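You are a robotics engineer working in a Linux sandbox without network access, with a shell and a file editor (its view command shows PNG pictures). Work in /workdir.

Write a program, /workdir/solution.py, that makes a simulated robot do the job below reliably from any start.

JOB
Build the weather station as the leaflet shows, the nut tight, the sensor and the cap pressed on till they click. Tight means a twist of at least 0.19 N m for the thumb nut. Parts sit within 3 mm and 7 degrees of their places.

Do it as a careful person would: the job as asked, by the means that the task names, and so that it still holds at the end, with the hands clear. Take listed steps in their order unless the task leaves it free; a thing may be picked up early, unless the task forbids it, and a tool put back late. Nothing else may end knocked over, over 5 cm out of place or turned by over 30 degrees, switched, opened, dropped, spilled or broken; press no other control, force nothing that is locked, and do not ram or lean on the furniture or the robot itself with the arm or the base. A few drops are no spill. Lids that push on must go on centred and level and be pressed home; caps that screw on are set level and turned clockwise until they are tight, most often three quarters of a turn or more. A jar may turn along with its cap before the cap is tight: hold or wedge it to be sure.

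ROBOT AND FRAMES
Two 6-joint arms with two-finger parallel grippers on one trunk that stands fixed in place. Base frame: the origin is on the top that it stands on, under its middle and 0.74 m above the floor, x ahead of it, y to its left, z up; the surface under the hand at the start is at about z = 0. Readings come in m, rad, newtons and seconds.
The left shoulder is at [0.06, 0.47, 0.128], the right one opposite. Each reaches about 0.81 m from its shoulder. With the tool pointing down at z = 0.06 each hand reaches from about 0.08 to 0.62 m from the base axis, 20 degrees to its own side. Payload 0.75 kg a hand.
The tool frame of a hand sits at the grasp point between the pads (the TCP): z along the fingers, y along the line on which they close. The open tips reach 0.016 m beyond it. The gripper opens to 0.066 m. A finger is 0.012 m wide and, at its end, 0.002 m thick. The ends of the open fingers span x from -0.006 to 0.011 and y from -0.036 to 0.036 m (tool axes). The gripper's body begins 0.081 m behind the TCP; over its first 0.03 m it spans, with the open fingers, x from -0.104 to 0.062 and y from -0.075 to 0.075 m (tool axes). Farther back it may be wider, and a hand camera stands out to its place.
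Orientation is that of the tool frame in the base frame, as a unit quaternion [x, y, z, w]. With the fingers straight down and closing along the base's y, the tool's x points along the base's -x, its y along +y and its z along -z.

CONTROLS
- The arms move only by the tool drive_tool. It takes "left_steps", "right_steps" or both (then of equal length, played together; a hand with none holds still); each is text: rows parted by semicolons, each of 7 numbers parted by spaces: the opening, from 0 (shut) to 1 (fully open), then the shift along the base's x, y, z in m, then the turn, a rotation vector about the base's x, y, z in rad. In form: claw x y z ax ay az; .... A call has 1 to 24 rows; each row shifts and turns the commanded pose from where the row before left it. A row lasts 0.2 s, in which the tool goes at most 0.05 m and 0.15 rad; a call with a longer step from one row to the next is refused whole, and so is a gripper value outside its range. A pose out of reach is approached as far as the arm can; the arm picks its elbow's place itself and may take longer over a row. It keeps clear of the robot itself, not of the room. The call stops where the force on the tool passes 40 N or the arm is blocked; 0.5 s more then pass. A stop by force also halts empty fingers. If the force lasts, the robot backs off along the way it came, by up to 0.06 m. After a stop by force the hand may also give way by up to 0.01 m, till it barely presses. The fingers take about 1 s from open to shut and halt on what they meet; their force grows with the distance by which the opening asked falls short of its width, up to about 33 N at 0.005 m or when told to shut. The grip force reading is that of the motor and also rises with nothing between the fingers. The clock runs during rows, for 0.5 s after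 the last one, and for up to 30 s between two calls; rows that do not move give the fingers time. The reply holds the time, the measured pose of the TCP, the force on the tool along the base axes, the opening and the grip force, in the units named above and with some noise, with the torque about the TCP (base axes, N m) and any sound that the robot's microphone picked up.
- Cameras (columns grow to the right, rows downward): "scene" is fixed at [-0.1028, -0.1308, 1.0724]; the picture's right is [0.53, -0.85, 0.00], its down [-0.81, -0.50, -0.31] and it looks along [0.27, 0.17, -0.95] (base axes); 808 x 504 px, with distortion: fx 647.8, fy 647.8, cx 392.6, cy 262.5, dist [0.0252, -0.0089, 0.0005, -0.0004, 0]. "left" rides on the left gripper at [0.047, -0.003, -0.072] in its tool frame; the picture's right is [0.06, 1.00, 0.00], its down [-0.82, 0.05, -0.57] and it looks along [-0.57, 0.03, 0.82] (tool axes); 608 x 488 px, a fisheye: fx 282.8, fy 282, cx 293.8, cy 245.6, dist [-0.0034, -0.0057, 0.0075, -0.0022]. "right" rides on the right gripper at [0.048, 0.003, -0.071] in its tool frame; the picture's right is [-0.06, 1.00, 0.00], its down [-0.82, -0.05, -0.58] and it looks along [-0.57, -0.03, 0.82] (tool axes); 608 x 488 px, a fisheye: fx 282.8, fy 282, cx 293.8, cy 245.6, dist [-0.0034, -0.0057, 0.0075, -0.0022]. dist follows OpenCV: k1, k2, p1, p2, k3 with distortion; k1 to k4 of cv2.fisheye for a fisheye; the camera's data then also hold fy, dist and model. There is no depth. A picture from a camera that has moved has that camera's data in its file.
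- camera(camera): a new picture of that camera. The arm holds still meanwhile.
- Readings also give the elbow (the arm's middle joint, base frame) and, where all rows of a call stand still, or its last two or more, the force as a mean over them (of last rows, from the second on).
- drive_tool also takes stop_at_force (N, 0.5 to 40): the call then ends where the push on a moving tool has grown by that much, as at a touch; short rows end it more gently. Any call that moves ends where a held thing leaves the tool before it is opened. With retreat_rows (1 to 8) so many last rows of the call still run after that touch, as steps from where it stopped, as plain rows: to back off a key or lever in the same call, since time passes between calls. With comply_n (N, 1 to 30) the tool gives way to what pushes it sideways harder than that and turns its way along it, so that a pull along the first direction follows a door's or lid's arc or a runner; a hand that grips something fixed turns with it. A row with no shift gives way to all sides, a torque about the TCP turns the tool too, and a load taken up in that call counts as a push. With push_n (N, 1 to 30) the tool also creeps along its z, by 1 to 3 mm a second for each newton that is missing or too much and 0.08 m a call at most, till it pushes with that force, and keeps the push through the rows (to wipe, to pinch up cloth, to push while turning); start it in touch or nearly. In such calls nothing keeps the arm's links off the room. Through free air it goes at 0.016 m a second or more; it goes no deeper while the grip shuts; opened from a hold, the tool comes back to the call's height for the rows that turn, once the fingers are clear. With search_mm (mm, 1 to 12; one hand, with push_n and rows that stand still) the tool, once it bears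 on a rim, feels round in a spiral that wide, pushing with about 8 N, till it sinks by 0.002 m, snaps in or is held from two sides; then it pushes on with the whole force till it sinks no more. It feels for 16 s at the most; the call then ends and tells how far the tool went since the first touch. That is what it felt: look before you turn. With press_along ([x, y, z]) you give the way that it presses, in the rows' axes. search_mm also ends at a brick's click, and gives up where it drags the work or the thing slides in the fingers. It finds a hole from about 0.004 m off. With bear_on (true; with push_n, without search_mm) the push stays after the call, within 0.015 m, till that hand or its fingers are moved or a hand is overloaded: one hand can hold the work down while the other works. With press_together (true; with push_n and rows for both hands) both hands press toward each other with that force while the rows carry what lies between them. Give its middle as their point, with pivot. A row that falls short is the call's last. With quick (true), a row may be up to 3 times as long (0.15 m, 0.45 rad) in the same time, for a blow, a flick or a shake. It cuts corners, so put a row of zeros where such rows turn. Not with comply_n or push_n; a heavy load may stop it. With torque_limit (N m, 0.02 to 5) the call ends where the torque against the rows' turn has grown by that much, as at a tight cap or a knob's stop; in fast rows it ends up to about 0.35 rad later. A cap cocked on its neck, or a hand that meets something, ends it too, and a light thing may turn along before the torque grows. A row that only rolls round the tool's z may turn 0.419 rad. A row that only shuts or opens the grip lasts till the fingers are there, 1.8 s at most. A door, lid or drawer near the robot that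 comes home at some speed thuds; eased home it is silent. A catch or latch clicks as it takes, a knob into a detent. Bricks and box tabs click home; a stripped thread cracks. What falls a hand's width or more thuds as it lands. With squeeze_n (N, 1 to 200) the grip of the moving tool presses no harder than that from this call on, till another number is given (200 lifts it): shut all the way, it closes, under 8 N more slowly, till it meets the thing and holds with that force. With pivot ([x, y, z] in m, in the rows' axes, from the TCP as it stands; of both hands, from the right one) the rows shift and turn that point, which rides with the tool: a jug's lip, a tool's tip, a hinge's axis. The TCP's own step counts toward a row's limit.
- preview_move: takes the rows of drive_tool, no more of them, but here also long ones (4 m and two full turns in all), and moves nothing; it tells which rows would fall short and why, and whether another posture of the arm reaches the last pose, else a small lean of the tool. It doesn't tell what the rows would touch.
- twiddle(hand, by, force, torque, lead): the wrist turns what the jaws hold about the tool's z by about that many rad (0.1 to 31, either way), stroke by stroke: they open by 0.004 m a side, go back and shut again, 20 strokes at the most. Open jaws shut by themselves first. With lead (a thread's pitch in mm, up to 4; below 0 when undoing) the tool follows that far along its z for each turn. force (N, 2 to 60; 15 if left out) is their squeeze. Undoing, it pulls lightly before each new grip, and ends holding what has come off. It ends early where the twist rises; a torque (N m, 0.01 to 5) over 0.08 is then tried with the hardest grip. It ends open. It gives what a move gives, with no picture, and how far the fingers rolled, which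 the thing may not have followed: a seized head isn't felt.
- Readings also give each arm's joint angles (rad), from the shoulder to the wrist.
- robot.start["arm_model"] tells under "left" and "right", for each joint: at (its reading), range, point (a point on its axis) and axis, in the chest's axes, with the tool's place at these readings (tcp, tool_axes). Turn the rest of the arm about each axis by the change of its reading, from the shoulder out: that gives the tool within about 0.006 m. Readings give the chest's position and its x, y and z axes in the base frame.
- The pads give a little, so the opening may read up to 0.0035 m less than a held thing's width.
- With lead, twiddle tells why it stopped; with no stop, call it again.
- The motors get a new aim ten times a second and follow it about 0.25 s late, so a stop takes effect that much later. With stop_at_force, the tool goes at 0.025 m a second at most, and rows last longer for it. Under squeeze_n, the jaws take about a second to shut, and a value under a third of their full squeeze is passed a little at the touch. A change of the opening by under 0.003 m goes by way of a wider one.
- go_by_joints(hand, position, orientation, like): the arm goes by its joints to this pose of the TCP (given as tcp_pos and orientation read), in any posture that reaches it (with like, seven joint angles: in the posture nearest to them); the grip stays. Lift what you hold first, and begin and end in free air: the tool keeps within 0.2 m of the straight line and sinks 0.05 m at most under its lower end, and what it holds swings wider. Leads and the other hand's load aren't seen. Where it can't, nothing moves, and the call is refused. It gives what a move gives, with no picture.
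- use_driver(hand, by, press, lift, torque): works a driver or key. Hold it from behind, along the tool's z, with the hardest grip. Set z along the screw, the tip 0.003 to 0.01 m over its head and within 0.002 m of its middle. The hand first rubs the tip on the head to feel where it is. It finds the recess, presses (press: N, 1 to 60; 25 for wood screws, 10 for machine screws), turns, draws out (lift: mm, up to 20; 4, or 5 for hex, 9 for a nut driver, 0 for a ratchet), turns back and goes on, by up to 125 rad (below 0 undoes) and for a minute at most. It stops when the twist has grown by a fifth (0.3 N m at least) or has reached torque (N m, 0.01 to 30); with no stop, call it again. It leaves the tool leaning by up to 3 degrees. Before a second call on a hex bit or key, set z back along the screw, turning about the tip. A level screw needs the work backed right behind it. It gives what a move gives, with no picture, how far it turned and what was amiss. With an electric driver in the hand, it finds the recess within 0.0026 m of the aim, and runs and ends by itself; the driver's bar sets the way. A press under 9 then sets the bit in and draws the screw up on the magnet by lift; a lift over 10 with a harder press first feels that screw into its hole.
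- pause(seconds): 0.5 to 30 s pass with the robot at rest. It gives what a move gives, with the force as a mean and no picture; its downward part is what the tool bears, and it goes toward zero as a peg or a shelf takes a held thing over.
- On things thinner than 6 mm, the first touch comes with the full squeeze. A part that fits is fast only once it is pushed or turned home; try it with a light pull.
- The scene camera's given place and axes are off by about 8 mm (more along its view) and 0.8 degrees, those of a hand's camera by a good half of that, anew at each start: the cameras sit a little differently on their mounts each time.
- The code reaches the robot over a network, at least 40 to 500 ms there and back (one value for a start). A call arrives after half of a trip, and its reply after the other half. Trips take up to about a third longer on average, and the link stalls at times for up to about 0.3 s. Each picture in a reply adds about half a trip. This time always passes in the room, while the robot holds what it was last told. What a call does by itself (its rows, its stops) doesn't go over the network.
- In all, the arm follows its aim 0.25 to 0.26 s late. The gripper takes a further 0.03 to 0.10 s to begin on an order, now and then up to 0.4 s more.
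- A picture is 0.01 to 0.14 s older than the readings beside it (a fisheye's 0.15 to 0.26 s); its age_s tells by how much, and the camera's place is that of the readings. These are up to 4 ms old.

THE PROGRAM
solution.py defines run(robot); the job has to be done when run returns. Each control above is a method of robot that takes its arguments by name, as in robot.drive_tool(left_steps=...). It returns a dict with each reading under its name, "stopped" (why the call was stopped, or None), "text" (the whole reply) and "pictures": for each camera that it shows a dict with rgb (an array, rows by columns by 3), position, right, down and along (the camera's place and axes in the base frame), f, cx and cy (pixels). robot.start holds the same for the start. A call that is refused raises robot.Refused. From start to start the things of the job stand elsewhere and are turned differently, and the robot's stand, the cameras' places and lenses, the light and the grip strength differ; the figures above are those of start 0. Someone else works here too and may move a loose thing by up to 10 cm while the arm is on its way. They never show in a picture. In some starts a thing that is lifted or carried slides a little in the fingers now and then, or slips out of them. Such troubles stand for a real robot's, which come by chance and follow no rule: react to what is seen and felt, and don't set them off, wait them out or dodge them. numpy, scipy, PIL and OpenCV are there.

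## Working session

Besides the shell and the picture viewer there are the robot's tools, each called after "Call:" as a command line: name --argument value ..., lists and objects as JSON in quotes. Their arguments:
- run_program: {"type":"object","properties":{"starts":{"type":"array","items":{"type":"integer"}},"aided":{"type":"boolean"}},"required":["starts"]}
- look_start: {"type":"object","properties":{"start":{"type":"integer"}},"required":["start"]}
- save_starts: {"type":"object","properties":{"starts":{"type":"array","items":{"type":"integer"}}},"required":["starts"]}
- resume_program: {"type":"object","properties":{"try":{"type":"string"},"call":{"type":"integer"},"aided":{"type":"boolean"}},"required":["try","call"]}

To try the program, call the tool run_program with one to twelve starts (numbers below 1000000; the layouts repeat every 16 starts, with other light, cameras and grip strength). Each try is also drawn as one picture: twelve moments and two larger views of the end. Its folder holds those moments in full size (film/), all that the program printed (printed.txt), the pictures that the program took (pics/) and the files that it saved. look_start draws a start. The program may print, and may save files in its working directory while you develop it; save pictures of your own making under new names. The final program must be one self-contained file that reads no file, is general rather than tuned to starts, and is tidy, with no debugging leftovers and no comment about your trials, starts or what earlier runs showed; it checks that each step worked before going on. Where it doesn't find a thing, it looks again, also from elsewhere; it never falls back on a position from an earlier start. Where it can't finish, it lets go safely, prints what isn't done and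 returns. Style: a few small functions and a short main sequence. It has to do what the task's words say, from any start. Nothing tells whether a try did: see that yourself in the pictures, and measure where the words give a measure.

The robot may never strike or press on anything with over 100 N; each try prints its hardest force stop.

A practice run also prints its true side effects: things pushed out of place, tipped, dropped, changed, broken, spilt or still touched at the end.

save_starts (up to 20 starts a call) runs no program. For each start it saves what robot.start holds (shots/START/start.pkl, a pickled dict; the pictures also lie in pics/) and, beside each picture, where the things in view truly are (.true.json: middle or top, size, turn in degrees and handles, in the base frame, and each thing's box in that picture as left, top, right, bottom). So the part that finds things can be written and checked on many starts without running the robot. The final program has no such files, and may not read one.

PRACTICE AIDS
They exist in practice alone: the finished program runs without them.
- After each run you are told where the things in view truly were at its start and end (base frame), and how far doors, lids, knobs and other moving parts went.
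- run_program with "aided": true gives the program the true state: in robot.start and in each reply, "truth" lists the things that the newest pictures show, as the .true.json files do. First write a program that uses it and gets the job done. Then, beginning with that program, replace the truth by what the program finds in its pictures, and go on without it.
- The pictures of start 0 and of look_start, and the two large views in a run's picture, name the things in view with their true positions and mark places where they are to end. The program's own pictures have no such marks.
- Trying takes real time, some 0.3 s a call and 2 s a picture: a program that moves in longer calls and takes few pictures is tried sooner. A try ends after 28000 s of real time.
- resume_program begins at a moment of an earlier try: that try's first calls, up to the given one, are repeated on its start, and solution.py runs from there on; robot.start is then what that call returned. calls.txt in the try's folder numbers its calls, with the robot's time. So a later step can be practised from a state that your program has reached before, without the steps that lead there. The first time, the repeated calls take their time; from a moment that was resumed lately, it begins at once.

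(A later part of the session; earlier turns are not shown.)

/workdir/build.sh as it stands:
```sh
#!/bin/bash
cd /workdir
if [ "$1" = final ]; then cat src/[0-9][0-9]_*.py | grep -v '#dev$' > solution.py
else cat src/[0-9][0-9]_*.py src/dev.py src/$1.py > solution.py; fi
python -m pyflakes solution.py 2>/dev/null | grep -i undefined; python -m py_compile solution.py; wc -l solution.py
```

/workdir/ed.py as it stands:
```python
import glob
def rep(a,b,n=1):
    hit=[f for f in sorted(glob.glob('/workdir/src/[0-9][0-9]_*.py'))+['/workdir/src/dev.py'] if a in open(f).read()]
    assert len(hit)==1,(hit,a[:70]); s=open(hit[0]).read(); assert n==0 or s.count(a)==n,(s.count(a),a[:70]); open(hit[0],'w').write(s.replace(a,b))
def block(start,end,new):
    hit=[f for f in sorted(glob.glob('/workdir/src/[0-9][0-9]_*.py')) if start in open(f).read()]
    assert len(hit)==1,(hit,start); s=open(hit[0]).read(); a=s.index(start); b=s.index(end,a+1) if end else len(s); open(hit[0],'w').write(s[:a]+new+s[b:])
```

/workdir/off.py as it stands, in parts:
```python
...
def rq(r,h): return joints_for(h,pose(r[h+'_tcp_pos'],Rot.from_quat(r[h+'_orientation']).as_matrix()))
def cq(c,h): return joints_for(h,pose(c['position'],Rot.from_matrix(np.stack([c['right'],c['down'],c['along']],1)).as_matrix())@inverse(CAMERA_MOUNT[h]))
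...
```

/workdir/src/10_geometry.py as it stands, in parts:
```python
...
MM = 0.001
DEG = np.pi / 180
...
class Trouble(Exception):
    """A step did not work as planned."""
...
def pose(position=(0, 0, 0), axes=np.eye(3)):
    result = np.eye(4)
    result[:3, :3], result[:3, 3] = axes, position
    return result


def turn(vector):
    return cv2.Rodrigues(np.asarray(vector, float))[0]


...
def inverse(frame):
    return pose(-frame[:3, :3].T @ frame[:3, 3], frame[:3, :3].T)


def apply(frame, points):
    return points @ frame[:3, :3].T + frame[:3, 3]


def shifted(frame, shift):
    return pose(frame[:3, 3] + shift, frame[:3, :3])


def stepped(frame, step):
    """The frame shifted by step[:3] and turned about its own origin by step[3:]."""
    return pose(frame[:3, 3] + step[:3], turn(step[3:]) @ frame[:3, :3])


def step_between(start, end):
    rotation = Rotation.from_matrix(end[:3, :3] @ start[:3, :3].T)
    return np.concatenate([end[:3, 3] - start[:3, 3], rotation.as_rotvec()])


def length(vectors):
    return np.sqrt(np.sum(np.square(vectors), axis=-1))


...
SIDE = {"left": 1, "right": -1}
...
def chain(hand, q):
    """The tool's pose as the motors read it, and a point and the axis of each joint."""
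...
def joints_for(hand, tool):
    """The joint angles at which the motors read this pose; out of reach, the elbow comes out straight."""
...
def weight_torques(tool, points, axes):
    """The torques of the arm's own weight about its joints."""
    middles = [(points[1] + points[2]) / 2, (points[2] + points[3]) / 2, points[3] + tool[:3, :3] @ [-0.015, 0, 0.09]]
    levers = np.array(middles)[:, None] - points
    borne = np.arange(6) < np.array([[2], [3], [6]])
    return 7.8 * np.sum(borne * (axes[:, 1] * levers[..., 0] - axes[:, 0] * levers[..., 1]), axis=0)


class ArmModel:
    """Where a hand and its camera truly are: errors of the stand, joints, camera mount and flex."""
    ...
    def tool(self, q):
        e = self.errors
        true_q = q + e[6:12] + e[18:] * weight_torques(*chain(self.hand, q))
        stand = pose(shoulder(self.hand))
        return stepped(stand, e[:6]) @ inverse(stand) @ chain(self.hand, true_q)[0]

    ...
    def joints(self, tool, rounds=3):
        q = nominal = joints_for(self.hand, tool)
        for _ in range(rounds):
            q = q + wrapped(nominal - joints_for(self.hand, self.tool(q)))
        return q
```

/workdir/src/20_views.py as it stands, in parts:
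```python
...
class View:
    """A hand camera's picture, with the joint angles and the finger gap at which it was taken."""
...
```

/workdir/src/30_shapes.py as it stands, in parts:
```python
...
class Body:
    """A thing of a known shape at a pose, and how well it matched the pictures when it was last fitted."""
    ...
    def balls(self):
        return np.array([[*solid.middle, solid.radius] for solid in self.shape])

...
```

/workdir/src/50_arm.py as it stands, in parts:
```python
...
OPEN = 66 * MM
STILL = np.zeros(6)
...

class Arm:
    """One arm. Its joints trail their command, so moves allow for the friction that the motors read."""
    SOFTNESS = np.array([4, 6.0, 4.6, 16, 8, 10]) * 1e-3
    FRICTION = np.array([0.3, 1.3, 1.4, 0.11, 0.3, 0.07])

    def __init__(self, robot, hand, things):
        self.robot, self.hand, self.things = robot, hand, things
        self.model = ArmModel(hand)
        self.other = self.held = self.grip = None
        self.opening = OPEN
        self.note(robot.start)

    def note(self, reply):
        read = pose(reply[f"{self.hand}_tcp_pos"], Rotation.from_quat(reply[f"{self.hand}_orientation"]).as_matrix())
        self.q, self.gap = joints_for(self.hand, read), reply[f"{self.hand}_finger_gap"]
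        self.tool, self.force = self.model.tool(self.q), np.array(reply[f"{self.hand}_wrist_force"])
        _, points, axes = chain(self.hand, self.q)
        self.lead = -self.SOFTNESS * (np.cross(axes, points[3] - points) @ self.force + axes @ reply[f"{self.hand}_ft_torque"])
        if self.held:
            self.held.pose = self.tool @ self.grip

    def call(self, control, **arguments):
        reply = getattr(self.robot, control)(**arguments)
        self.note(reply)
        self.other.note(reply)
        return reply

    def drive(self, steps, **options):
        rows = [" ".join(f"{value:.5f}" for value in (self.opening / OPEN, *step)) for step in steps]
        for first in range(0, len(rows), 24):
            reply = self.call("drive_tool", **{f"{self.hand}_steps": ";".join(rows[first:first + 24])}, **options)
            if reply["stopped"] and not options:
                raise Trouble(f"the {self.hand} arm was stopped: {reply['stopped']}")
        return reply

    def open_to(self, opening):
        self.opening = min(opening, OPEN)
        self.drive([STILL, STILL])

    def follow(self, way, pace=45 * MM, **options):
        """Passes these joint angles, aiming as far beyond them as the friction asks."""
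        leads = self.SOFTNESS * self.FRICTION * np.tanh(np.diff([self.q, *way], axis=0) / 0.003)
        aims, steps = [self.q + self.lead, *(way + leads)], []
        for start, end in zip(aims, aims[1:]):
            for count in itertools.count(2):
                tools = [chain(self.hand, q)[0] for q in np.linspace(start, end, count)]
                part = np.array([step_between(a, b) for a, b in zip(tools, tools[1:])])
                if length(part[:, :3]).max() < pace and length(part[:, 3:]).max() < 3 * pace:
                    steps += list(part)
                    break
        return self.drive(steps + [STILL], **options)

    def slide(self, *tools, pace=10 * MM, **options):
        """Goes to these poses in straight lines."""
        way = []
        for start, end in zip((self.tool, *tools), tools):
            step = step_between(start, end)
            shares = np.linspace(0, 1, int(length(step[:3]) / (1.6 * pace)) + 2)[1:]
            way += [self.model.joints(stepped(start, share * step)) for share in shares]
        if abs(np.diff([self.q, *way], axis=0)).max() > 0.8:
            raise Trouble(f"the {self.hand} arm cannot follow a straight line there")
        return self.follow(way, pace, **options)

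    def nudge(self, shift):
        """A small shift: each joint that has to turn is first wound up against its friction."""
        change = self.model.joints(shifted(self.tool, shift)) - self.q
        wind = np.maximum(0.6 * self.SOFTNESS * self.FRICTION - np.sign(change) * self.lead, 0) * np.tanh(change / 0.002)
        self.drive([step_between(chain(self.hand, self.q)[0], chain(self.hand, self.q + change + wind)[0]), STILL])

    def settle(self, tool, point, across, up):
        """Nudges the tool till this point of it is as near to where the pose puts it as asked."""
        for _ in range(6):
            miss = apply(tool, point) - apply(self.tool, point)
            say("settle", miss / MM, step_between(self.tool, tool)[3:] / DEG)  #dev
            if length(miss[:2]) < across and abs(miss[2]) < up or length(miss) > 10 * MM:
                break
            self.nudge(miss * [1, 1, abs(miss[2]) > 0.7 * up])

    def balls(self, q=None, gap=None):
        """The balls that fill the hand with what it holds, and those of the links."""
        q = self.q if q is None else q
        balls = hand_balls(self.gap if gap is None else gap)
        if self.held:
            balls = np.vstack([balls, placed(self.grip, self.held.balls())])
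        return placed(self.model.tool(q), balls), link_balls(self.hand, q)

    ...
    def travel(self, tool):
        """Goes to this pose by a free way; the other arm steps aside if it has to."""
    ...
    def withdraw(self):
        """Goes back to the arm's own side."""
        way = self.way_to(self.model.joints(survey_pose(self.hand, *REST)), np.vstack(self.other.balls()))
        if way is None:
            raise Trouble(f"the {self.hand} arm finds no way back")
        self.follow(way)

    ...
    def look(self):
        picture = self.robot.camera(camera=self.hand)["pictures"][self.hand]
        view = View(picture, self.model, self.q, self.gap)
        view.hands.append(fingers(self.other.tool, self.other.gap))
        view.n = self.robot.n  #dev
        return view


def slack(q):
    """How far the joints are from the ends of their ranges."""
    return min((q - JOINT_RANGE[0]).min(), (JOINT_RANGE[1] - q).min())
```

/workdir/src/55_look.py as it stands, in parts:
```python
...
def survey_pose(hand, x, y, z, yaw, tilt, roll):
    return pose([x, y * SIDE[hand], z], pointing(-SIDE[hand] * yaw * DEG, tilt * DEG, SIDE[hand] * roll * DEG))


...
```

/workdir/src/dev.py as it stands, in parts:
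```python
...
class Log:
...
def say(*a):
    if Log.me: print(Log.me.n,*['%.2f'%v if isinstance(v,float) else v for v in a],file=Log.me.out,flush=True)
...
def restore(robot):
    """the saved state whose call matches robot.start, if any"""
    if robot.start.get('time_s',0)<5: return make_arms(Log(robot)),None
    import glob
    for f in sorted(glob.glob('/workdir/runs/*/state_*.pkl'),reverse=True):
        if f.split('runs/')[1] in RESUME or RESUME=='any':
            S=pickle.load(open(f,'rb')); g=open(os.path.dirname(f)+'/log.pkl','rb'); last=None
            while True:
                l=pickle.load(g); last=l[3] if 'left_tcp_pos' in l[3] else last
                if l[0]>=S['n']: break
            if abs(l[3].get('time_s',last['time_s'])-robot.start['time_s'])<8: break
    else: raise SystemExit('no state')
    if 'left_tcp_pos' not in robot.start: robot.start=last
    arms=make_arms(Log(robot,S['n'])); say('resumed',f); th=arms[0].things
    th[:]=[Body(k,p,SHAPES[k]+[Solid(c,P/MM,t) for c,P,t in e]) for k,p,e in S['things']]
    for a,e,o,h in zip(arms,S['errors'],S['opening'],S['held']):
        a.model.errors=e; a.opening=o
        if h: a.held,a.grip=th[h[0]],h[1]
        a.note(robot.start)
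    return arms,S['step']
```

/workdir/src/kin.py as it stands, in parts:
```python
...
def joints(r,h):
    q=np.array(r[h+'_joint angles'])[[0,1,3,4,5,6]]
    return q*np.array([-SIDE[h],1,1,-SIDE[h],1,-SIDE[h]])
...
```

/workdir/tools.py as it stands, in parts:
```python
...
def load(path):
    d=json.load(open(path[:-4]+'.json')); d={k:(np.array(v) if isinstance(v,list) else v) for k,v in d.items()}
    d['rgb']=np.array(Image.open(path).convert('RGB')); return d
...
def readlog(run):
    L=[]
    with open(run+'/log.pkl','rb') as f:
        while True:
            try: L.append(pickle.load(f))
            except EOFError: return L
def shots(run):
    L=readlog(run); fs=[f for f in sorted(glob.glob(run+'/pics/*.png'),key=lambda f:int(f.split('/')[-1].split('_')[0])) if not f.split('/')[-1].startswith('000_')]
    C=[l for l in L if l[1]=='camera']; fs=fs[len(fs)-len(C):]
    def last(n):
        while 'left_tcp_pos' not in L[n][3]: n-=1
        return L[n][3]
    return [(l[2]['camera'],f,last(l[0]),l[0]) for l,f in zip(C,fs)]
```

```bash
cd /workdir && export OMP_NUM_THREADS=1 && cat > t5.py <<'E'
exec(open('off.py').read())
L=readlog('runs/010_start17'); np.set_printoptions(precision=1)
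class R: start=L[0][3]
a=Arm(R,'left',[]); b=Arm(R,'right',[])
for n,name,kw,r in L[1:77]:
    T=a.tool; U=b.tool; a.note(r); b.note(r); Rz=turn(-a.q[0]*Z); e=step_between(T,a.tool)*1000
    if n>3: print(n,name[:1],r['time_s'],Rz@e[:3],Rz@e[3:],'R%.1f'%(length(step_between(U,b.tool)[3:])*1000),end=' | ' if n%2==0 else '\n')
E
python t5.py
```

```text
4 d 6.7 [-0.1 -0.   0. ] [ 0. -0. -0.] R0.0 | 5 p 7.8 [-0.1 -0.  -0. ] [-0.  0. -0.] R0.0
6 d 8.5 [0. 0. 0.] [0. 0. 0.] R0.0 | 7 p 9.6 [-0.1 -0.   0. ] [ 0. -0.  0.] R0.0
8 d 10.3 [-0.1  0.   0.1] [-0. -0.  0.] R0.0 | 9 p 11.4 [-0.1  0.2 -0.2] [-1.4 -1.5 -1.5] R2.0
10 d 12.1 [0. 0. 0.] [0. 0. 0.] R0.0 | 11 p 13.2 [-0.1 -0.   0.1] [ 0. -0.  0.] R0.0
12 d 13.9 [0. 0. 0.] [0. 0. 0.] R0.0 | 13 p 15.0 [-0.1  0.   0.1] [1.6 1.  0.4] R0.0
14 d 15.8 [-0.  -0.1  0. ] [-0.  0.  0.] R0.0 | 15 p 16.8 [-0.1  0.   0.1] [ 0. -0. -0.] R0.0
16 d 17.6 [0. 0. 0.] [0. 0. 0.] R0.0 | 17 p 18.7 [-0.  -0.1  0.1] [ 0. -0.  0.] R0.0
18 d 19.4 [-0.1  0.   0.1] [-0. -0.  0.] R0.0 | 19 p 20.5 [-0.  -0.1  0. ] [ 0.  0. -0.] R0.0
20 d 21.2 [-0.1 -0.3  0.1] [ 1.1 -1.6  0.3] R2.0 | 21 p 22.3 [-0.1  0.   0.1] [-0. -0. -0.] R0.0
22 d 23.0 [0. 0. 0.] [0. 0. 0.] R0.0 | 23 p 24.1 [-0.  -0.1  0.1] [ 0. -0.  0.] R0.0
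24 d 24.8 [-0.   0.   0.1] [-0.  0. -0.] R0.0 | 25 p 25.9 [-0.1  0.   0. ] [ 0.  0. -0.] R0.0
26 d 26.7 [-0.  -0.   0.1] [0. 0. 0.] R0.0 | 27 p 27.7 [-0.  -0.1  0.1] [-0. -0.  0.] R0.0
28 p 28.8 [0.  0.1 0.3] [ 0.  0. -0.] R0.0 | 29 d 34.1 [-0.1 -0.   0.3] [ 0.1 -2.8 -2.8] R0.0
30 p 35.2 [-0.   0.   0.1] [-0.  0.  0.] R0.0 | 31 d 40.6 [-0.1  0.   0.3] [-1.  -2.9  1.5] R0.0
32 p 41.6 [0. 0. 0.] [0. 0. 0.] R0.0 | 33 d 47.0 [-0.  -0.1  0.3] [0. 0. 0.] R0.0
34 p 48.0 [ 0.  -0.   0.1] [-0. -0. -0.] R0.0 | 35 d 53.4 [-0.1 -0.3  0.2] [-0. -0.  0.] R0.0
36 p 54.5 [0. 0. 0.] [0. 0. 0.] R0.0 | 37 d 59.8 [ 0.  -0.   0.2] [ 2.7 -0.6  0.7] R0.0
38 p 60.9 [0.  0.  0.1] [ 0. -0.  0.] R0.0 | 39 p 61.9 [0. 0. 0.] [0. 0. 0.] R0.0
40 d 62.7 [-0.   0.   0.1] [-0.9 -1.2 -3.1] R0.0 | 41 p 63.7 [0. 0. 0.] [0. 0. 0.] R0.0
42 d 64.5 [0. 0. 0.] [0. 0. 0.] R0.0 | 43 p 65.6 [-0.  -0.1  0.1] [ 0.  0. -0.] R0.0
44 d 66.3 [0. 0. 0.] [0. 0. 0.] R0.0 | 45 p 67.4 [-0.1  0.   0. ] [-0. -0.  0.] R0.0
46 d 68.1 [0. 0. 0.] [0. 0. 0.] R0.0 | 47 p 69.2 [0. 0. 0.] [0. 0. 0.] R0.0
48 d 69.9 [-0.1  0.   0. ] [ 0.  0. -0.] R0.0 | 49 p 71.0 [0. 0. 0.] [0. 0. 0.] R0.0
50 d 71.8 [0. 0. 0.] [0. 0. 0.] R0.0 | 51 p 72.8 [-0.1  0.   0. ] [-0. -0. -0.] R0.0
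52 d 73.6 [0. 0. 0.] [0. 0. 0.] R0.0 | 53 p 74.6 [0.  0.1 0.1] [ 0. -0.  0.] R0.0
54 d 75.4 [0. 0. 0.] [0. 0. 0.] R2.0 | 55 p 76.4 [-0.1  0.  -0. ] [ 0.  0. -0.] R0.0
56 d 77.2 [0. 0. 0.] [0. 0. 0.] R0.0 | 57 p 78.2 [ 0.1 -0.   0.2] [-0. -0.  0.] R0.0
58 d 79.0 [0.  0.1 0.1] [-0. -0.  0.] R0.0 | 59 p 80.1 [ 0.  -0.   0.1] [ 0. -0. -0.] R0.0
60 d 80.8 [0. 0. 0.] [0. 0. 0.] R0.0 | 61 p 81.9 [-0.  -0.   0.1] [-0. -0.  0.] R0.0
62 d 82.7 [-0.1  0.2  0.5] [ 0.  0. -0.] R0.0 | 63 p 83.8 [0.  0.  0.1] [-0. -0.  0.] R0.0
64 p 84.8 [ 0.1 -0.   0. ] [ 0. -0.  0.] R0.0 | 65 d 87.2 [ 0.4  0.8 -0.1] [ 1.1  0.1 -4.3] R0.0
66 p 88.2 [-0.   0.2  0.1] [ 0.6 -1.9  1.9] R0.0 | 67 d 90.6 [0.2 0.7 0.5] [-0. -0.  0.] R0.0
68 p 91.6 [0.1 0.  0.2] [-0.  0.  0.] R0.0 | 69 d 94.0 [0.3 0.1 0.3] [ 0. -0. -0.] R0.0
70 p 95.0 [ 0.1  0.  -0.3] [-0. -0. -0.] R0.0 | 71 d 97.4 [0.1 1.5 0.4] [-0.6 -2.7 -0.1] R0.0
72 p 98.5 [0. 0. 0.] [0. 0. 0.] R0.0 | 73 d 100.8 [-0.   1.6  0. ] [-0. -0.  0.] R0.0
74 p 101.9 [0. 0. 0.] [0. 0. 0.] R0.0 | 75 d 104.2 [0.2 0.1 0.1] [-0.  0.  0.] R0.0
76 p 105.3 [0.1 0.  0.1] [ 0.  0. -0.] R0.0 | 
```

```bash
cd /workdir && export OMP_NUM_THREADS=1 && cat > t5.py <<'E'
exec(open('off.py').read())
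L=readlog('runs/010_start17'); np.set_printoptions(precision=6)
for n in (8,9,10,11,12,13): r=L[n][3]; print(r['left_tcp_pos'],r['left_orientation'],r['left_joint angles'],r['right_joint angles'])
print(open(glob.glob('runs/009_start17/pics/*_left.json')[5]).read().replace('\n','').replace('  ',''))
np.set_printoptions(precision=2)
S=shots('runs/009_start17'); A=[];B=[];C=[]
for h,f,r,n in S[:30]:
    j=np.delete(r[h+'_joint angles'],2); c=load(f)
    A.append(rq(r,h)-cq(c,h)); C.append(step_between(chain(h,rq(r,h))[0],chain(h,cq(c,h))[0]))
    if n<12: print(rq(r,h).round(3).tolist(),r[h+'_joint angles'].tolist())
print(np.mean(C,0)*1000,np.std(C,0)*1000)
E
python t5.py
```

```text
[0.2497, 0.0509, 0.1952] [0.521, 0.817, -0.14, 0.207] [1.141, 0.03, 0.0, 1.73, 0.014, 0.878, -0.002] [0.4, -0.438, 0.0, 1.951, 0.01, 1.63, 0.223]
[0.2498, 0.0511, 0.195] [0.521, 0.816, -0.141, 0.207] [1.141, 0.03, 0.0, 1.73, 0.014, 0.878, -0.002] [0.4, -0.438, 0.0, 1.951, 0.01, 1.63, 0.223]
[0.2498, 0.0511, 0.195] [0.521, 0.816, -0.141, 0.207] [1.141, 0.03, 0.0, 1.73, 0.014, 0.878, -0.002] [0.4, -0.438, 0.0, 1.953, 0.01, 1.63, 0.223]
[0.2497, 0.0512, 0.1951] [0.521, 0.816, -0.141, 0.207] [1.141, 0.03, 0.0, 1.73, 0.014, 0.878, -0.002] [0.4, -0.44, 0.0, 1.953, 0.01, 1.63, 0.223]
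[0.2497, 0.0512, 0.1951] [0.521, 0.816, -0.141, 0.207] [1.141, 0.03, 0.0, 1.73, 0.014, 0.878, -0.002] [0.4, -0.44, 0.0, 1.953, 0.01, 1.63, 0.223]
[0.2497, 0.0513, 0.1952] [0.521, 0.816, -0.14, 0.207] [1.141, 0.028, 0.0, 1.73, 0.014, 0.878, -0.002] [0.4, -0.44, 0.0, 1.953, 0.01, 1.63, 0.223]
{"position": [0.2758, 0.1392, 0.2895], "right": [-0.0537, 0.9985, 0.0144], "down": [0.8236, 0.0361, 0.5661], "along": [0.5646, 0.0423, -0.8243], "f": 282.8, "cx": 293.8, "cy": 245.6, "fy": 282.0, "dist": [-0.0034, -0.0057, 0.0075, -0.0022], "model": "fisheye", "age_s": 0.23}Traceback (most recent call last):
  File "/workdir/t5.py", line 10, in <module>
    if n<12: print(rq(r,h).round(3).tolist(),r[h+'_joint angles'].tolist())
                                             ^^^^^^^^^^^^^^^^^^^^^^^^^^^
AttributeError: 'list' object has no attribute 'tolist'
```

```bash
cd /workdir && export OMP_NUM_THREADS=1 && cat > t5.py <<'E'
exec(open('off.py').read())
np.set_printoptions(precision=2)
for run in sorted(glob.glob('runs/009*')):
  S=shots(run)
  for H in SIDE:
    C=[];J=[]
    for h,f,r,n in S[:30]:
        if h!=H: continue
        c=load(f); C.append(step_between(pose(),inverse(chain(h,rq(r,h))[0])@chain(h,cq(c,h))[0]))
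        J.append((cq(c,h),np.delete(r[h+'_joint angles'],2)))
    J=np.array(J); sg=np.sign([np.corrcoef(J[:,0,k],J[:,1,k])[0,1] for k in range(6)]); d=J[:,0]-sg*J[:,1]
    print(run[-2:],H[0],np.mean(C,0)*1000,np.std(C,0)*1000,sg,d.mean(0)*1000,d.std(0)*1000)
E
python t5.py
```

```text
17 l [ 0.38  0.2  -0.08  0.7   1.35  0.76] [0.34 0.48 0.32 1.22 0.97 1.28] [-1.  1.  1. -1.  1. -1.] [ 1.37 -0.68  1.03 -0.45  1.23  1.47] [1.08 1.5  1.43 1.26 1.36 1.47]
17 r [ 0.41  0.31 -0.04 -1.16 -0.02  0.44] [0.72 0.42 0.39 1.13 1.51 1.04] [1. 1. 1. 1. 1. 1.] [ 1.05 -1.79  2.58  1.69 -0.78  2.07] [1.7  1.18 1.69 1.07 1.65 1.72]
19 l [ 0.18 -0.23 -0.14  0.84  1.42 -0.58] [0.5  0.31 0.21 1.39 1.52 1.28] [-1.  1.  1. -1.  1. -1.] [-1.04  0.43 -0.18 -1.43  0.91 -1.99] [1.   1.44 1.47 1.78 1.39 1.01]
19 r [-3.27 -0.44  4.76 -1.09  0.18 -0.34] [0.48 0.35 0.17 1.17 2.16 0.82] [1. 1. 1. 1. 1. 1.] [ -4.23   7.76   6.58   2.34 -15.83  -4.31] [11.55  6.71  9.25  4.8   5.73  9.34]
21 l [-0.   -0.06 -0.17  0.08  0.76  0.82] [0.24 0.36 0.12 0.91 1.86 0.77] [-1.  1.  1. -1.  1. -1.] [-0.51  1.12 -1.81  0.2   0.59 -0.33] [1.6  1.18 1.17 1.54 0.71 1.44]
21 r [-0.18 -0.07 -0.01 -0.58 -0.39  0.6 ] [0.33 0.47 0.24 0.82 0.73 1.39] [1. 1. 1. 1. 1. 1.] [-0.37  1.48 -1.36  0.51 -0.34  0.68] [1.64 0.96 2.07 1.35 1.08 1.53]
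26 l [-0.07  0.08 -0.01 -0.24  0.96  1.33] [0.35 0.49 0.29 0.7  1.18 1.44] [-1.  1.  1. -1.  1. -1.] [ 0.85  1.96 -1.78 -0.43  0.58  1.5 ] [1.07 1.44 2.12 1.36 1.75 1.55]
26 r [-0.3   0.19  0.12 -0.84 -0.48  0.92] [0.47 0.77 0.28 0.86 1.21 0.82] [1. 1. 1. 1. 1. 1.] [ 0.66  2.25 -1.61  1.01 -1.51  2.06] [1.34 1.24 2.56 2.16 1.04 1.97]
```

```bash
cd /workdir && export OMP_NUM_THREADS=1
cat > t5.py <<'E'
exec(open('off.py').read())
from scipy.optimize import least_squares
np.set_printoptions(precision=1)
for run in sorted(glob.glob('runs/008*'))[:6]:
  L=readlog(run)
  for h in SIDE:
    calls=[(np.array([x.split() for x in kw[h+'_steps'].split(';')],float)[:,1:],rq(r,h)) for n,name,kw,r in L[1:178] if h+'_steps' in kw]
    q0=rq(L[0][3],h); W=lambda q: weight_torques(*chain(h,q)); Ws=[W(q) for _,q in calls]; Ts=[chain(h,q)[0] for _,q in calls]
    @functools.cache
    def aims(c):
        T=stepped(chain(h,q0)[0],np.array(c)*1e-3); out=[]
        for rows,_ in calls:
            A=[]
            for row in rows: T=stepped(T,row); A.append(T)
            out.append([joints_for(h,t) for t in A[-4:]])
        return out
    def res(p):
        out=[]; q=q0
        for A,(rows,qm),w,Tm in zip(aims(tuple(p[:6])),calls,Ws,Ts):
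            sag=np.r_[0,p[6:10],0]*w*1e-3; f=(p[10:16]+np.r_[0,p[16],0,0,0,0]*abs(w))*1e-3
            for a in A: q=np.clip(q,a+sag-f,a+sag+f)
            q=q+(a+sag-q)*.03
            out.append(step_between(chain(h,q)[0],Tm)*[1e3,1e3,1e3,250,250,250]); q=qm
        return np.ravel(out)
    s=least_squares(res,np.r_[0,0,8,0,0,0,2,2,4,4,2,3,6,2,2,1,1.5],loss='soft_l1',f_scale=.5,diff_step=None,max_nfev=25); R=s.fun.reshape(-1,6)
    print(run[-2:],h[0],'C0',s.x[:6],'sag',s.x[6:10].round(2).tolist(),'f',s.x[10:].round(2).tolist(),'long',R[:17].std(0),'short',R[18:].std(0))
E
python t5.py
```

```text
24 l C0 [ -0.2   1.2  10.3 -20.8 -11.1  -1.3] sag [2.94, 2.39, 11.1, -0.29] f [3.22, 5.2, 9.69, 2.51, 4.09, 2.04, 1.32] long [1.1 0.8 1.2 0.6 0.6 0.8] short [0.6 0.4 1.4 0.7 0.4 0.4]
24 r C0 [ -0.7  -1.2   4.9  10.3 -11.6   0.1] sag [2.65, 2.75, 4.83, 6.69] f [2.45, 1.11, 8.77, 3.34, 3.24, 2.3, 2.18] long [1.2 1.9 1.  0.5 0.6 1. ] short [0.8 0.4 1.  0.8 0.6 0.5]
25 l C0 [  0.9   0.7   9.5 -15.5 -12.3   5.1] sag [2.76, 2.1, 16.43, 0.83] f [-3.99, 3.3, 8.23, -0.22, 4.35, 1.13, 1.82] long [0.9 0.6 0.8 0.6 0.9 0.7] short [0.9 0.7 1.1 0.5 0.7 0.7]
25 r C0 [  0.5   0.1   6.   11.5 -12.5   0.8] sag [2.88, 2.28, 8.3, 4.91] f [3.0, 3.05, 8.11, 4.16, 3.86, 3.74, 1.52] long [0.6 0.7 0.9 0.8 0.5 0.8] short [0.4 0.3 0.6 0.6 0.5 0.5]
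26 l C0 [ -0.2  -0.    6.5 -13.8  -8.    2.1] sag [2.37, 2.4, 4.23, 3.69] f [3.22, 2.63, 7.49, 2.43, 2.41, 2.15, 1.77] long [0.7 0.8 1.1 0.8 0.8 0.6] short [0.4 0.5 0.8 0.5 0.4 0.4]
26 r C0 [ -0.9  -0.9   6.7  15.4 -14.7   1.8] sag [3.04, 2.01, 14.51, 3.78] f [2.11, 5.96, 7.35, 2.7, 2.87, 3.06, 1.01] long [1.2 0.9 1.2 0.7 0.8 0.8] short [0.5 0.5 0.7 0.7 0.4 0.5]
27 l C0 [ -0.6   1.1  10.2 -20.4  -8.2  -0.8] sag [3.14, 2.02, 3.32, -9.61] f [3.04, 6.78, 9.21, 2.59, 6.45, 3.24, 1.23] long [1.3 1.2 1.2 0.9 0.6 1.1] short [0.6 0.7 1.  0.7 0.5 0.4]
27 r C0 [  0.5  -0.2   5.1  11.7 -11.1   1.7] sag [2.78, 2.25, 9.66, 10.36] f [2.8, 2.24, 7.67, 2.9, 3.27, 2.94, 1.99] long [1.  0.8 1.  0.5 0.6 0.7] short [0.8 0.6 0.7 0.6 0.4 0.7]
28 l C0 [ -0.9   0.9   8.1 -18.  -11.5   1.5] sag [2.7, 2.05, 11.74, 3.46] f [2.74, 7.76, 9.34, 2.2, 4.57, 2.87, 0.99] long [0.9 0.9 0.6 0.6 0.7 0.5] short [0.5 0.5 0.9 0.6 0.5 0.4]
28 r C0 [ -0.5   0.3   7.1  12.2 -13.7   0.6] sag [2.95, 2.4, 13.26, 2.96] f [1.9, 2.25, 7.07, 3.12, 3.39, 2.71, 1.66] long [0.8 0.7 0.8 0.6 0.4 0.8] short [0.5 0.5 0.6 0.6 0.6 0.5]
29 l C0 [  0.6  -0.8   7.7 -12.2 -14.3   0.3] sag [2.0, 3.14, 14.55, 5.61] f [3.18, 4.42, 9.45, 2.14, 4.11, 3.37, 1.57] long [0.9 1.8 0.9 0.5 0.4 0.8] short [0.5 0.6 0.9 0.6 0.4 0.5]
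29 r C0 [ -0.3  -0.5   8.5  16.6 -10.9   1.3] sag [2.6, 3.13, 10.54, 6.68] f [3.2, 0.29, 8.54, 2.83, 3.96, 2.5, 2.1] long [1.3 1.2 0.9 0.8 0.6 0.7] short [0.8 0.6 0.8 0.7 0.6 0.6]
```

```bash
cd /workdir && python - <<'E'
from ed import *
block('class Arm:','    def slide(','''class Arm:
    """One arm. Its joints sag and stick, so it keeps count of its command and aims beyond its goals."""
    SAG = np.array([0, 2.75, 2.35, 10, 5, 0]) * 1e-3
    STICK = np.array([2.7, 3.4, 8.2, 2.8, 3.7, 2.7]) * 1e-3
    STICK_UNDER_WEIGHT = np.array([0, 1.55, 0, 0, 0, 0]) * 1e-3
    SOFTNESS = np.array([7, 7.0, 6.0, 22, 12, 15]) * 1e-3

    def __init__(self, robot, hand, things):
        self.robot, self.hand, self.things = robot, hand, things
        self.model = ArmModel(hand)
        self.other = self.held = self.grip = None
        self.opening = OPEN
        self.note(robot.start)
        self.aim = self.felt_aim
        self.stated_mount = inverse(chain(hand, self.q)[0]) @ stated_camera(robot.start["pictures"][hand])

    def note(self, reply):
        read = pose(reply[f"{self.hand}_tcp_pos"], Rotation.from_quat(reply[f"{self.hand}_orientation"]).as_matrix())
        self.stand_at(joints_for(self.hand, read))
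        self.gap, self.force = reply[f"{self.hand}_finger_gap"], np.array(reply[f"{self.hand}_wrist_force"])
        _, points, axes = chain(self.hand, self.q)
        torques = np.cross(axes, points[3] - points) @ self.force + axes @ reply[f"{self.hand}_ft_torque"]
        self.felt_aim = chain(self.hand, self.beyond(self.q, 0) - self.SOFTNESS * torques)[0]

    def stand_at(self, q):
        self.q, self.tool = q, self.model.tool(q)
        if self.held:
            self.held.pose = self.tool @ self.grip

    def beyond(self, q, senses):
        """The joint angles to ask for so that joints turning in these senses come to rest at q."""
        weight = weight_torques(*chain(self.hand, q))
        return q - self.SAG * weight + senses * (self.STICK + self.STICK_UNDER_WEIGHT * abs(weight))

    def call(self, control, **arguments):
        reply = getattr(self.robot, control)(**arguments)
        self.note(reply)
        self.other.note(reply)
        return reply

    def drive(self, steps, **options):
        """Plays these rows. Options let the robot change its command, which is then read from the force."""
        rows = [" ".join(f"{value:.6f}" for value in (self.opening / OPEN, *step)) for step in steps]
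        self.aim = functools.reduce(stepped, steps, self.aim)
        for first in range(0, len(rows), 24):
            reply = self.call("drive_tool", **{f"{self.hand}_steps": ";".join(rows[first:first + 24])}, **options)
            if reply["stopped"] or options:
                self.aim = self.felt_aim
            if reply["stopped"] and not options:
                raise Trouble(f"the {self.hand} arm was stopped: {reply['stopped']}")
        return reply

    def open_to(self, opening):
        self.opening = min(opening, OPEN)
        self.drive([STILL, STILL])

    def follow(self, way, pace=45 * MM):
        """Passes these joint angles."""
        senses = np.tanh(np.diff([self.q, *way], axis=0) / 0.002)
        aims, steps = [joints_for(self.hand, self.aim), *map(self.beyond, way, senses)], []
        for start, end in zip(aims, aims[1:]):
            for count in itertools.count(2):
                tools = [chain(self.hand, q)[0] for q in np.linspace(start, end, count)]
                part = np.array([step_between(a, b) for a, b in zip(tools, tools[1:])])
                if length(part[:, :3]).max() < pace and length(part[:, 3:]).max() < 3 * pace:
                    steps += list(part)
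                    break
        return self.drive(steps + [STILL, STILL])

''')
block('    def slide(','    def balls(self, q','''    def slide(self, *tools, pace=10 * MM):
        """Goes to these poses in straight lines."""
        way = []
        for start, end in zip((self.tool, *tools), tools):
            step = step_between(start, end)
            shares = np.linspace(0, 1, int(length(step[:3]) / (16 * MM)) + 2)[1:]
            way += [self.model.joints(stepped(start, share * step)) for share in shares]
        if abs(np.diff([self.q, *way], axis=0)).max() > 0.8:
            raise Trouble(f"the {self.hand} arm cannot follow a straight line there")
        return self.follow(way, pace)

    def settle(self, tool, across, up, point=np.zeros(3)):
        """Comes to the pose again and again in the same senses, those of a descent, till this point of the tool is there."""
        q = self.model.joints(tool)
        descent = q - self.model.joints(shifted(tool, 2 * MM * Z))
        for _ in range(4):
            self.follow([q - descent - 0.003 * np.sign(descent), q], 4 * MM)
            miss = apply(tool, point) - apply(self.tool, point)
            say("settle", miss / MM, step_between(self.tool, tool)[3:] / DEG)  #dev
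            if length(miss[:2]) < across and abs(miss[2]) < up or length(miss) > 12 * MM:
                break
            self.aim = chain(self.hand, self.beyond(self.q, np.sign(descent)))[0]

''')
rep('''        view = View(picture, self.model, self.q, self.gap)
''','''        self.stand_at(joints_for(self.hand, stated_camera(picture) @ inverse(self.stated_mount)))
        view = View(picture, self.model, self.q, self.gap)
''')
rep('''def slack(q):''','''def stated_camera(picture):
    axes = Rotation.from_matrix(np.transpose([picture["right"], picture["down"], picture["along"]]))
    return pose(picture["position"], axes.as_matrix())


def slack(q):''')
E
cat > src/e7.py <<'E'
RESUME=[]
def run(robot):
    arms,step=restore(robot); L,R=arms; arms[0].things.append(Body('unseen',pose())); R.withdraw(); rng=np.random.default_rng(0)
    for A,P in ((L,(.25,.05,.21,65,30,0)),(L,(.1,.2,.09,120,40,0)),(R,(.27,.02,.29,40,88,90)),(R,(.3,.2,.08,20,0,0))):
        T0=survey_pose(A.hand,*P); A.travel(T0); Rz=turn(-A.q[0]*Z); first=Rz@step_between(A.tool,T0)[:3]*1000; E=[]
        for k in range(5):
            T=shifted(T0,rng.normal(0,.003,3)); q=A.model.joints(T); d=q-A.model.joints(shifted(T,2*MM*Z)); row=[]
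            for i in range(3):
                A.follow([q-d-.003*np.sign(d),q],4*MM); row+=list(Rz@step_between(A.tool,T)[:3]*1000)
                if i<2: A.aim=chain(A.hand,A.beyond(A.q,np.sign(d)))[0]
            T1=shifted(A.tool,-4*MM*Z); A.drive([step_between(A.aim,chain(A.hand,A.beyond(A.model.joints(shifted(T,-4*MM*Z)),np.sign(d)))[0]),STILL,STILL]); row+=list(Rz@step_between(A.tool,T1)[:3]*1000); E.append(row); say(np.array(row))
        print(A.hand,first.round(1),np.sqrt(np.mean(np.square(E),0)).round(2))
E
./build.sh e7
```

```text
1324 solution.py
```

Call:
run_program --starts '[26]'

```text
start 26: the program ran to its end; ended at 239 s after 87 calls; force stops 0; side effects: none; picture: runs/011_start26/film.png
truly, at the start (base frame, m): mast foot middle [0.223, 0.023, 0.086], turned 63.0 degrees; louvre dish middle [0.231, 0.142, 0.008], turned -4.0 degrees; louvre dish middle [0.34, 0.161, 0.008], turned -133.0 degrees; louvre dish middle [0.204, 0.33, 0.008], turned -90.0 degrees; louvre dish middle [0.366, 0.365, 0.008], turned 9.0 degrees; roof dish middle [0.279, 0.341, 0.008], turned 80.0 degrees; ball bearing middle [0.257, -0.15, 0.021], turned -90.0 degrees; rotor hub middle [0.411, -0.213, 0.011], turned -150.0 degrees; wind cup middle [0.336, -0.385, 0.008], turned -166.0 degrees; wind cup middle [0.442, -0.029, 0.008], turned 100.0 degrees; wind cup middle [0.226, -0.326, 0.009], turned -50.0 degrees; humidity sensor middle [0.369, -0.004, 0.01], turned -72.0 degrees; thumb nut middle [0.174, -0.192, 0.007], turned 126.0 degrees; mast cap middle [0.107, -0.145, 0.012], turned 180.0 degrees; parts board middle [0.295, -0.195, 0.014], turned -90.0 degrees; leaflet middle [0.588, -0.081, 0.133], turned -89.0 degrees
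truly, at the end (base frame, m): mast foot middle [0.223, 0.023, 0.086], turned 63.0 degrees; louvre dish middle [0.231, 0.142, 0.008], turned -4.0 degrees; louvre dish middle [0.34, 0.161, 0.008], turned -133.0 degrees; louvre dish middle [0.204, 0.33, 0.008], turned -90.0 degrees; louvre dish middle [0.366, 0.365, 0.008], turned 9.0 degrees; roof dish middle [0.279, 0.341, 0.008], turned 80.0 degrees; ball bearing middle [0.257, -0.15, 0.021], turned -90.0 degrees; rotor hub middle [0.411, -0.213, 0.011], turned -150.0 degrees; wind cup middle [0.336, -0.385, 0.008], turned -166.0 degrees; wind cup middle [0.442, -0.029, 0.008], turned 100.0 degrees; wind cup middle [0.226, -0.326, 0.009], turned -50.0 degrees; humidity sensor middle [0.369, -0.004, 0.01], turned -72.0 degrees; thumb nut middle [0.174, -0.192, 0.007], turned 126.0 degrees; mast cap middle [0.107, -0.145, 0.012], turned 180.0 degrees; parts board middle [0.295, -0.195, 0.014], turned -90.0 degrees; leaflet middle [0.588, -0.081, 0.133], turned -89.0 degrees
left [ 0.2 -0.8  1.7] [0.56 1.14 1.67 0.8  1.23 1.17 0.41 0.44 1.   0.5  0.06 0.75]
left [-0.6  0.  -1.6] [0.62 0.47 0.65 0.71 0.58 0.86 0.75 0.66 0.9  0.68 0.17 0.67]
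right [-1.7 -1.7  6.4] [0.63 1.05 2.29 0.81 1.01 0.73 1.06 0.7  0.74 0.35 0.27 0.79]
right [0.3 0.3 0.9] [0.73 0.66 1.02 0.85 0.93 0.94 0.27 0.43 0.39 0.41 0.16 0.61]
```

```bash
cd /workdir && export OMP_NUM_THREADS=1 && cat runs/011_start26/dev.txt | head -20; cat > t5.py <<'E'
exec(open('off.py').read())
np.set_printoptions(precision=1)
L=readlog('runs/011_start26'); h='left'
class R: start=dict(L[0][3],pictures=pickle.load(open('shots/0/start.pkl','rb'))['pictures'])
a=Arm(R,h,[]); T=a.aim
for n,name,kw,r in L[1:23]:
    if h+'_steps' not in kw: continue
    Q=[joints_for(h,T)]; q0=a.q; a.note(r)
    for row in np.array([x.split() for x in kw[h+'_steps'].split(';')],float)[:,1:]: T=stepped(T,row); Q.append(joints_for(h,T))
    if n==2: ref=a.q; sag=a.q-a.beyond(a.q,0); continue
    Q=(np.array(Q)+sag-ref)*1000
    print(n,*[f'| {Q[:-2,j]} {(a.q-ref)[j]*1000:.1f} ({r[h+"_joint angles"][[0,1,3][j]]})' for j in (0,2)])
E
python t5.py
```

```text
6 [ 0.08 -1.05  2.82 -0.83  0.35 -0.28  0.47  0.31 -1.28 -0.09  0.04 -0.1 ]
10 [ 0.76  0.44 -1.62  0.12 -0.48  0.58 -0.21  0.   -0.42  0.22  0.01 -0.1 ]
14 [ 0.39 -0.49  1.49 -1.15  0.97 -2.51  0.64  0.06 -0.11  0.72 -0.1   1.1 ]
18 [ 0.55 -0.9   1.02  0.89  1.58  0.32 -0.17 -0.8  -1.78 -0.8  -0.08  0.6 ]
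22 [-0.75 -2.05 -0.34  0.61  1.95 -0.14  0.39 -0.48  0.26  0.22  0.01 -1.1 ]
28 [-0.11 -0.4  -0.55  0.91  0.24 -0.25 -1.24 -0.5  -0.35 -0.16 -0.25  0.6 ]
32 [-0.83 -0.13  1.11  0.11 -0.15 -1.69  0.58  0.02  0.81  0.17 -0.11 -0.4 ]
36 [ 1.04  0.87  0.75  0.01 -1.08  0.25 -0.12  0.2   0.65  0.11 -0.19 -1.2 ]
40 [-0.23 -0.2  -0.03 -0.93  0.38 -0.03 -0.15  0.11 -0.23  0.53 -0.11 -0.2 ]
44 [-0.28  0.35  0.16  0.92 -0.56 -0.84 -0.93  1.37  1.66  1.41  0.15 -0.5 ]
49 [-0.97  0.17  4.92 -1.1  -0.87 -1.28  1.64  0.31  0.12 -0.12  0.08  0.8 ]
53 [ 0.7   0.91  0.97  1.23  0.79 -0.13 -1.31 -0.96  0.17  0.11  0.53  0.6 ]
57 [-0.67 -0.76 -0.85 -0.52 -1.65  0.95  0.95  1.04 -0.95  0.18  0.13 -0.6 ]
61 [-0.25  1.6   0.14  0.43  0.6  -0.36  0.53  0.62 -0.56 -0.67 -0.22 -1.2 ]
65 [ 0.25 -1.21 -0.51 -0.3   0.82  0.09 -0.07  0.05 -1.21  0.33 -0.15  0.6 ]
71 [ 1.31  1.35  0.98 -1.5  -1.81 -1.22 -0.25  0.24 -0.62  0.57  0.11 -0.3 ]
75 [-0.17  0.11 -0.73  0.81 -0.09  0.17 -0.16  0.25 -0.23  0.49 -0.1  -0.9 ]
79 [ 0.76  0.18  1.77 -0.73  0.05 -1.43  0.01 -0.63  0.57  0.3   0.27 -0.7 ]
83 [-0.36 -0.37 -0.71  0.38  0.16  0.59 -0.49 -0.22 -0.01 -0.42  0.17 -0.3 ]
87 [-0.45  0.42  0.31 -0.25 -1.01 -0.69  0.2   0.6   0.11 -0.07  0.07  0.6 ]
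3 | [-2.9 -1.9 -1.  -0.1  0.8  0.7  0.6  0.6  0.5  0.4  0.3] 1.3 (1.148) | [  7.2  -0.9  -9.  -17.2 -25.3 -21.1 -16.9 -12.7  -8.6  -4.4  -0.2] -4.8 (1.698)
4 | [ 0.3 -0.  -0.4 -0.7 -1.1 -1.5 -1.8 -1.6 -1.4 -1.2 -1.  -0.8 -0.6] -2.0 (1.15) | [ -0.2  -5.1 -10.  -14.9 -19.7 -24.6 -29.5 -25.2 -21.  -16.7 -12.5  -8.2  -3.9] -9.8 (1.691)
5 | [-0.6  0.1  0.9  1.7  2.4  3.2  4.   3.6  3.2  2.8  2.5  2.1  1.7] -0.1 (1.148) | [ -3.9  -8.  -12.  -16.1 -20.1 -24.2 -28.2 -24.  -19.7 -15.4 -11.1  -6.9  -2.6] -4.6 (1.698)
6 | [1.7 1.7] -0.2 (1.148) | [-2.6  8.7] 5.9 (1.707)
7 | [ 1.7  1.   0.4 -0.3 -1.  -0.6 -0.2  0.2] 0.8 (1.148) | [  8.7  -0.9 -10.5 -20.2 -29.8 -21.3 -12.9  -4.5] -11.7 (1.689)
8 | [ 0.2 -0.8 -1.8 -2.9 -3.9 -3.5 -3.1 -2.6 -2.2 -1.8] -2.2 (1.152) | [ -4.5 -10.4 -16.4 -22.3 -28.3 -23.2 -18.2 -13.1  -8.1  -3. ] -10.8 (1.695)
9 | [-1.8 -1.4 -1.  -0.6 -0.3  0.1  0.5  0.3  0.1 -0.1 -0.3 -0.6 -0.8] -1.2 (1.15) | [ -3.   -7.2 -11.4 -15.5 -19.7 -23.8 -28.  -23.8 -19.5 -15.3 -11.1  -6.8  -2.6] -7.0 (1.696)
10 | [-0.8 -0.8] -1.8 (1.15) | [-2.6  8.6] 2.4 (1.703)
11 | [-0.8  2.1  4.9  7.7 10.5 13.3 16.2 15.6 15.1 14.5 14.  13.4] 14.1 (1.136) | [ 8.6  5.9  3.2  0.6 -2.1 -4.8 -7.5 -2.7  2.1  6.9 11.6 16.4] 19.8 (1.721)
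12 | [13.4 12.9 12.4 11.9 11.4 10.8 11.1 11.4 11.7 12.  12.3] 10.1 (1.138) | [ 16.4   9.    1.7  -5.7 -13.  -20.4 -15.3 -10.2  -5.1   0.    5.2] -3.2 (1.702)
13 | [12.3 13.6 15.  16.3 17.7 17.  16.4 15.8 15.2] 14.4 (1.134) | [ 5.2  5.8  6.4  7.   7.6  9.9 12.3 14.6 17. ] 9.6 (1.712)
14 | [15.2 15.2] 13.8 (1.134) | [17. 28.] 25.4 (1.728)
15 | [ 15.2  11.3   7.3   3.4  -0.6  -4.5  -8.5 -12.4 -11.9 -11.3 -10.8 -10.3  -9.7] -9.9 (1.159) | [ 28.   21.3  14.6   7.9   1.2  -5.5 -12.2 -18.9 -13.9  -8.8  -3.8   1.3   6.4] 3.9 (1.707)
16 | [ -9.7 -10.4 -11.1 -11.7 -12.4 -13.  -13.7 -13.3 -12.9 -12.5 -12.1 -11.7] -14.7 (1.162) | [  6.4   1.1  -4.2  -9.4 -14.7 -19.9 -25.2 -20.1 -15.   -9.8  -4.7   0.4] 2.6 (1.705)
17 | [-11.7 -10.6  -9.6  -8.5  -7.5  -6.5  -6.9  -7.4  -7.9  -8.4  -8.9] -9.3 (1.157) | [  0.4  -5.7 -11.7 -17.7 -23.8 -29.8 -24.7 -19.6 -14.5  -9.4  -4.3] -3.6 (1.7)
18 | [-8.9 -8.9] -9.1 (1.157) | [-4.3  7. ] 6.0 (1.707)
19 | [ -8.9 -11.2 -13.6 -15.9 -18.3 -17.6 -17.  -16.3 -15.6] -13.1 (1.162) | [ 7.   6.8  6.7  6.6  6.5  8.8 11.2 13.6 15.9] 13.8 (1.717)
20 | [-15.6 -17.  -18.4 -19.8 -21.2 -22.5 -23.9 -23.5 -23.  -22.6 -22.1 -21.7 -21.2] -22.1 (1.171) | [15.9 12.4  8.9  5.3  1.8 -1.8 -5.3 -1.1  3.1  7.4 11.6 15.8 20. ] 23.1 (1.726)
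21 | [-21.2 -20.  -18.8 -17.6 -16.4 -15.2 -15.7 -16.3 -16.8 -17.3 -17.8] -18.6 (1.168) | [ 20.   13.9   7.8   1.7  -4.4 -10.5  -5.4  -0.3   4.7   9.8  14.9] 14.2 (1.717)
22 | [-17.8 -17.8] -18.9 (1.168) | [14.9 26. ] 24.6 (1.726)
```

```bash
cd /workdir && python - <<'E'
from ed import *
rep('[2.7, 3.4, 8.2, 2.8, 3.7, 2.7]','[2.0, 2.8, 6.8, 2.3, 3.0, 2.0]')
rep('''        """Passes these joint angles."""''','''        """Passes these joint angles, then slackens the command so that the joints do not creep on."""''')
rep('''        return self.drive(steps + [STILL, STILL])
''','''        slacken = step_between(tools[-1], chain(self.hand, self.beyond(way[-1], 0))[0])
        return self.drive(steps + [STILL, STILL, slacken])
''')
block('    def settle(','    def balls(self, q','''    def settle(self, tool, across, up, point=np.zeros(3)):
        """Corrects till this point of the tool is where the pose puts it, with as few of the coarse joints as will do."""
        allowed = np.array([across, across, up, *[1.2 * DEG] * 3])
        for _ in range(8):
            miss = step_between(self.tool @ pose(point), tool @ pose(point)) / allowed
            say("settle", (miss * allowed)[:3] / MM, (miss * allowed)[3:] / DEG)  #dev
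            if max(length(miss[:2]), *abs(miss[2:])) < 1:
                break
            _, points, axes = chain(self.hand, self.q)
            slopes = np.hstack([np.cross(axes, apply(self.tool, point) - points), axes]) / allowed
            for coarse in ((0, 0, 0), (0, 0, 1), (1, 0, 0), (0, 1, 0), (0, 1, 1), (1, 1, 1)):
                change = np.linalg.lstsq(slopes.T * [*coarse, 1, 1, 1], miss)[0]
                if length(miss - change @ slopes) < 0.7:
                    break
            goal = self.q + change
            self.follow([goal])
            short = (goal - self.q) * [*coarse, 1, 1, 1]
            say("   used", coarse, change * 1000, short * 1000)  #dev
            if length((short @ slopes * allowed)[:3]) > 10 * MM:
                break
            self.aim = chain(self.hand, self.beyond(goal - short + np.clip(short / 2, -0.002, 0.002), 0))[0]

''')
E
cat > src/e7.py <<'E'
RESUME=[]
def run(robot):
    arms,step=restore(robot); L,R=arms; arms[0].things.append(Body('unseen',pose())); R.withdraw(); rng=np.random.default_rng(0)
    for A,P,tol in ((L,(.25,.05,.21,65,30,0),(.3,1.5)),(L,(.1,.2,.09,120,40,0),(.3,1.)),(R,(.27,.02,.29,40,88,90),(.3,.8)),(R,(.3,.2,.08,20,0,0),(1,.7))):
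        T0=survey_pose(A.hand,*P); A.travel(T0); Rz=turn(-A.q[0]*Z); E=[]; N=[]
        for k in range(6):
            T=shifted(T0,rng.normal(0,.005,3)); A.slide(T); n=Log.me.n; A.settle(T,tol[0]*MM,tol[1]*MM); N.append(Log.me.n-n); row=list(Rz@step_between(A.tool,T)[:3]*1000); T1=A.tool
            A.call('pause',seconds=2); E.append(row+list(Rz@step_between(A.tool,T1)[:3]*1000))
        print(A.hand,N,np.sqrt(np.mean(np.square(E),0)).round(2))
E
./build.sh e7
```

```text
1332 solution.py
```

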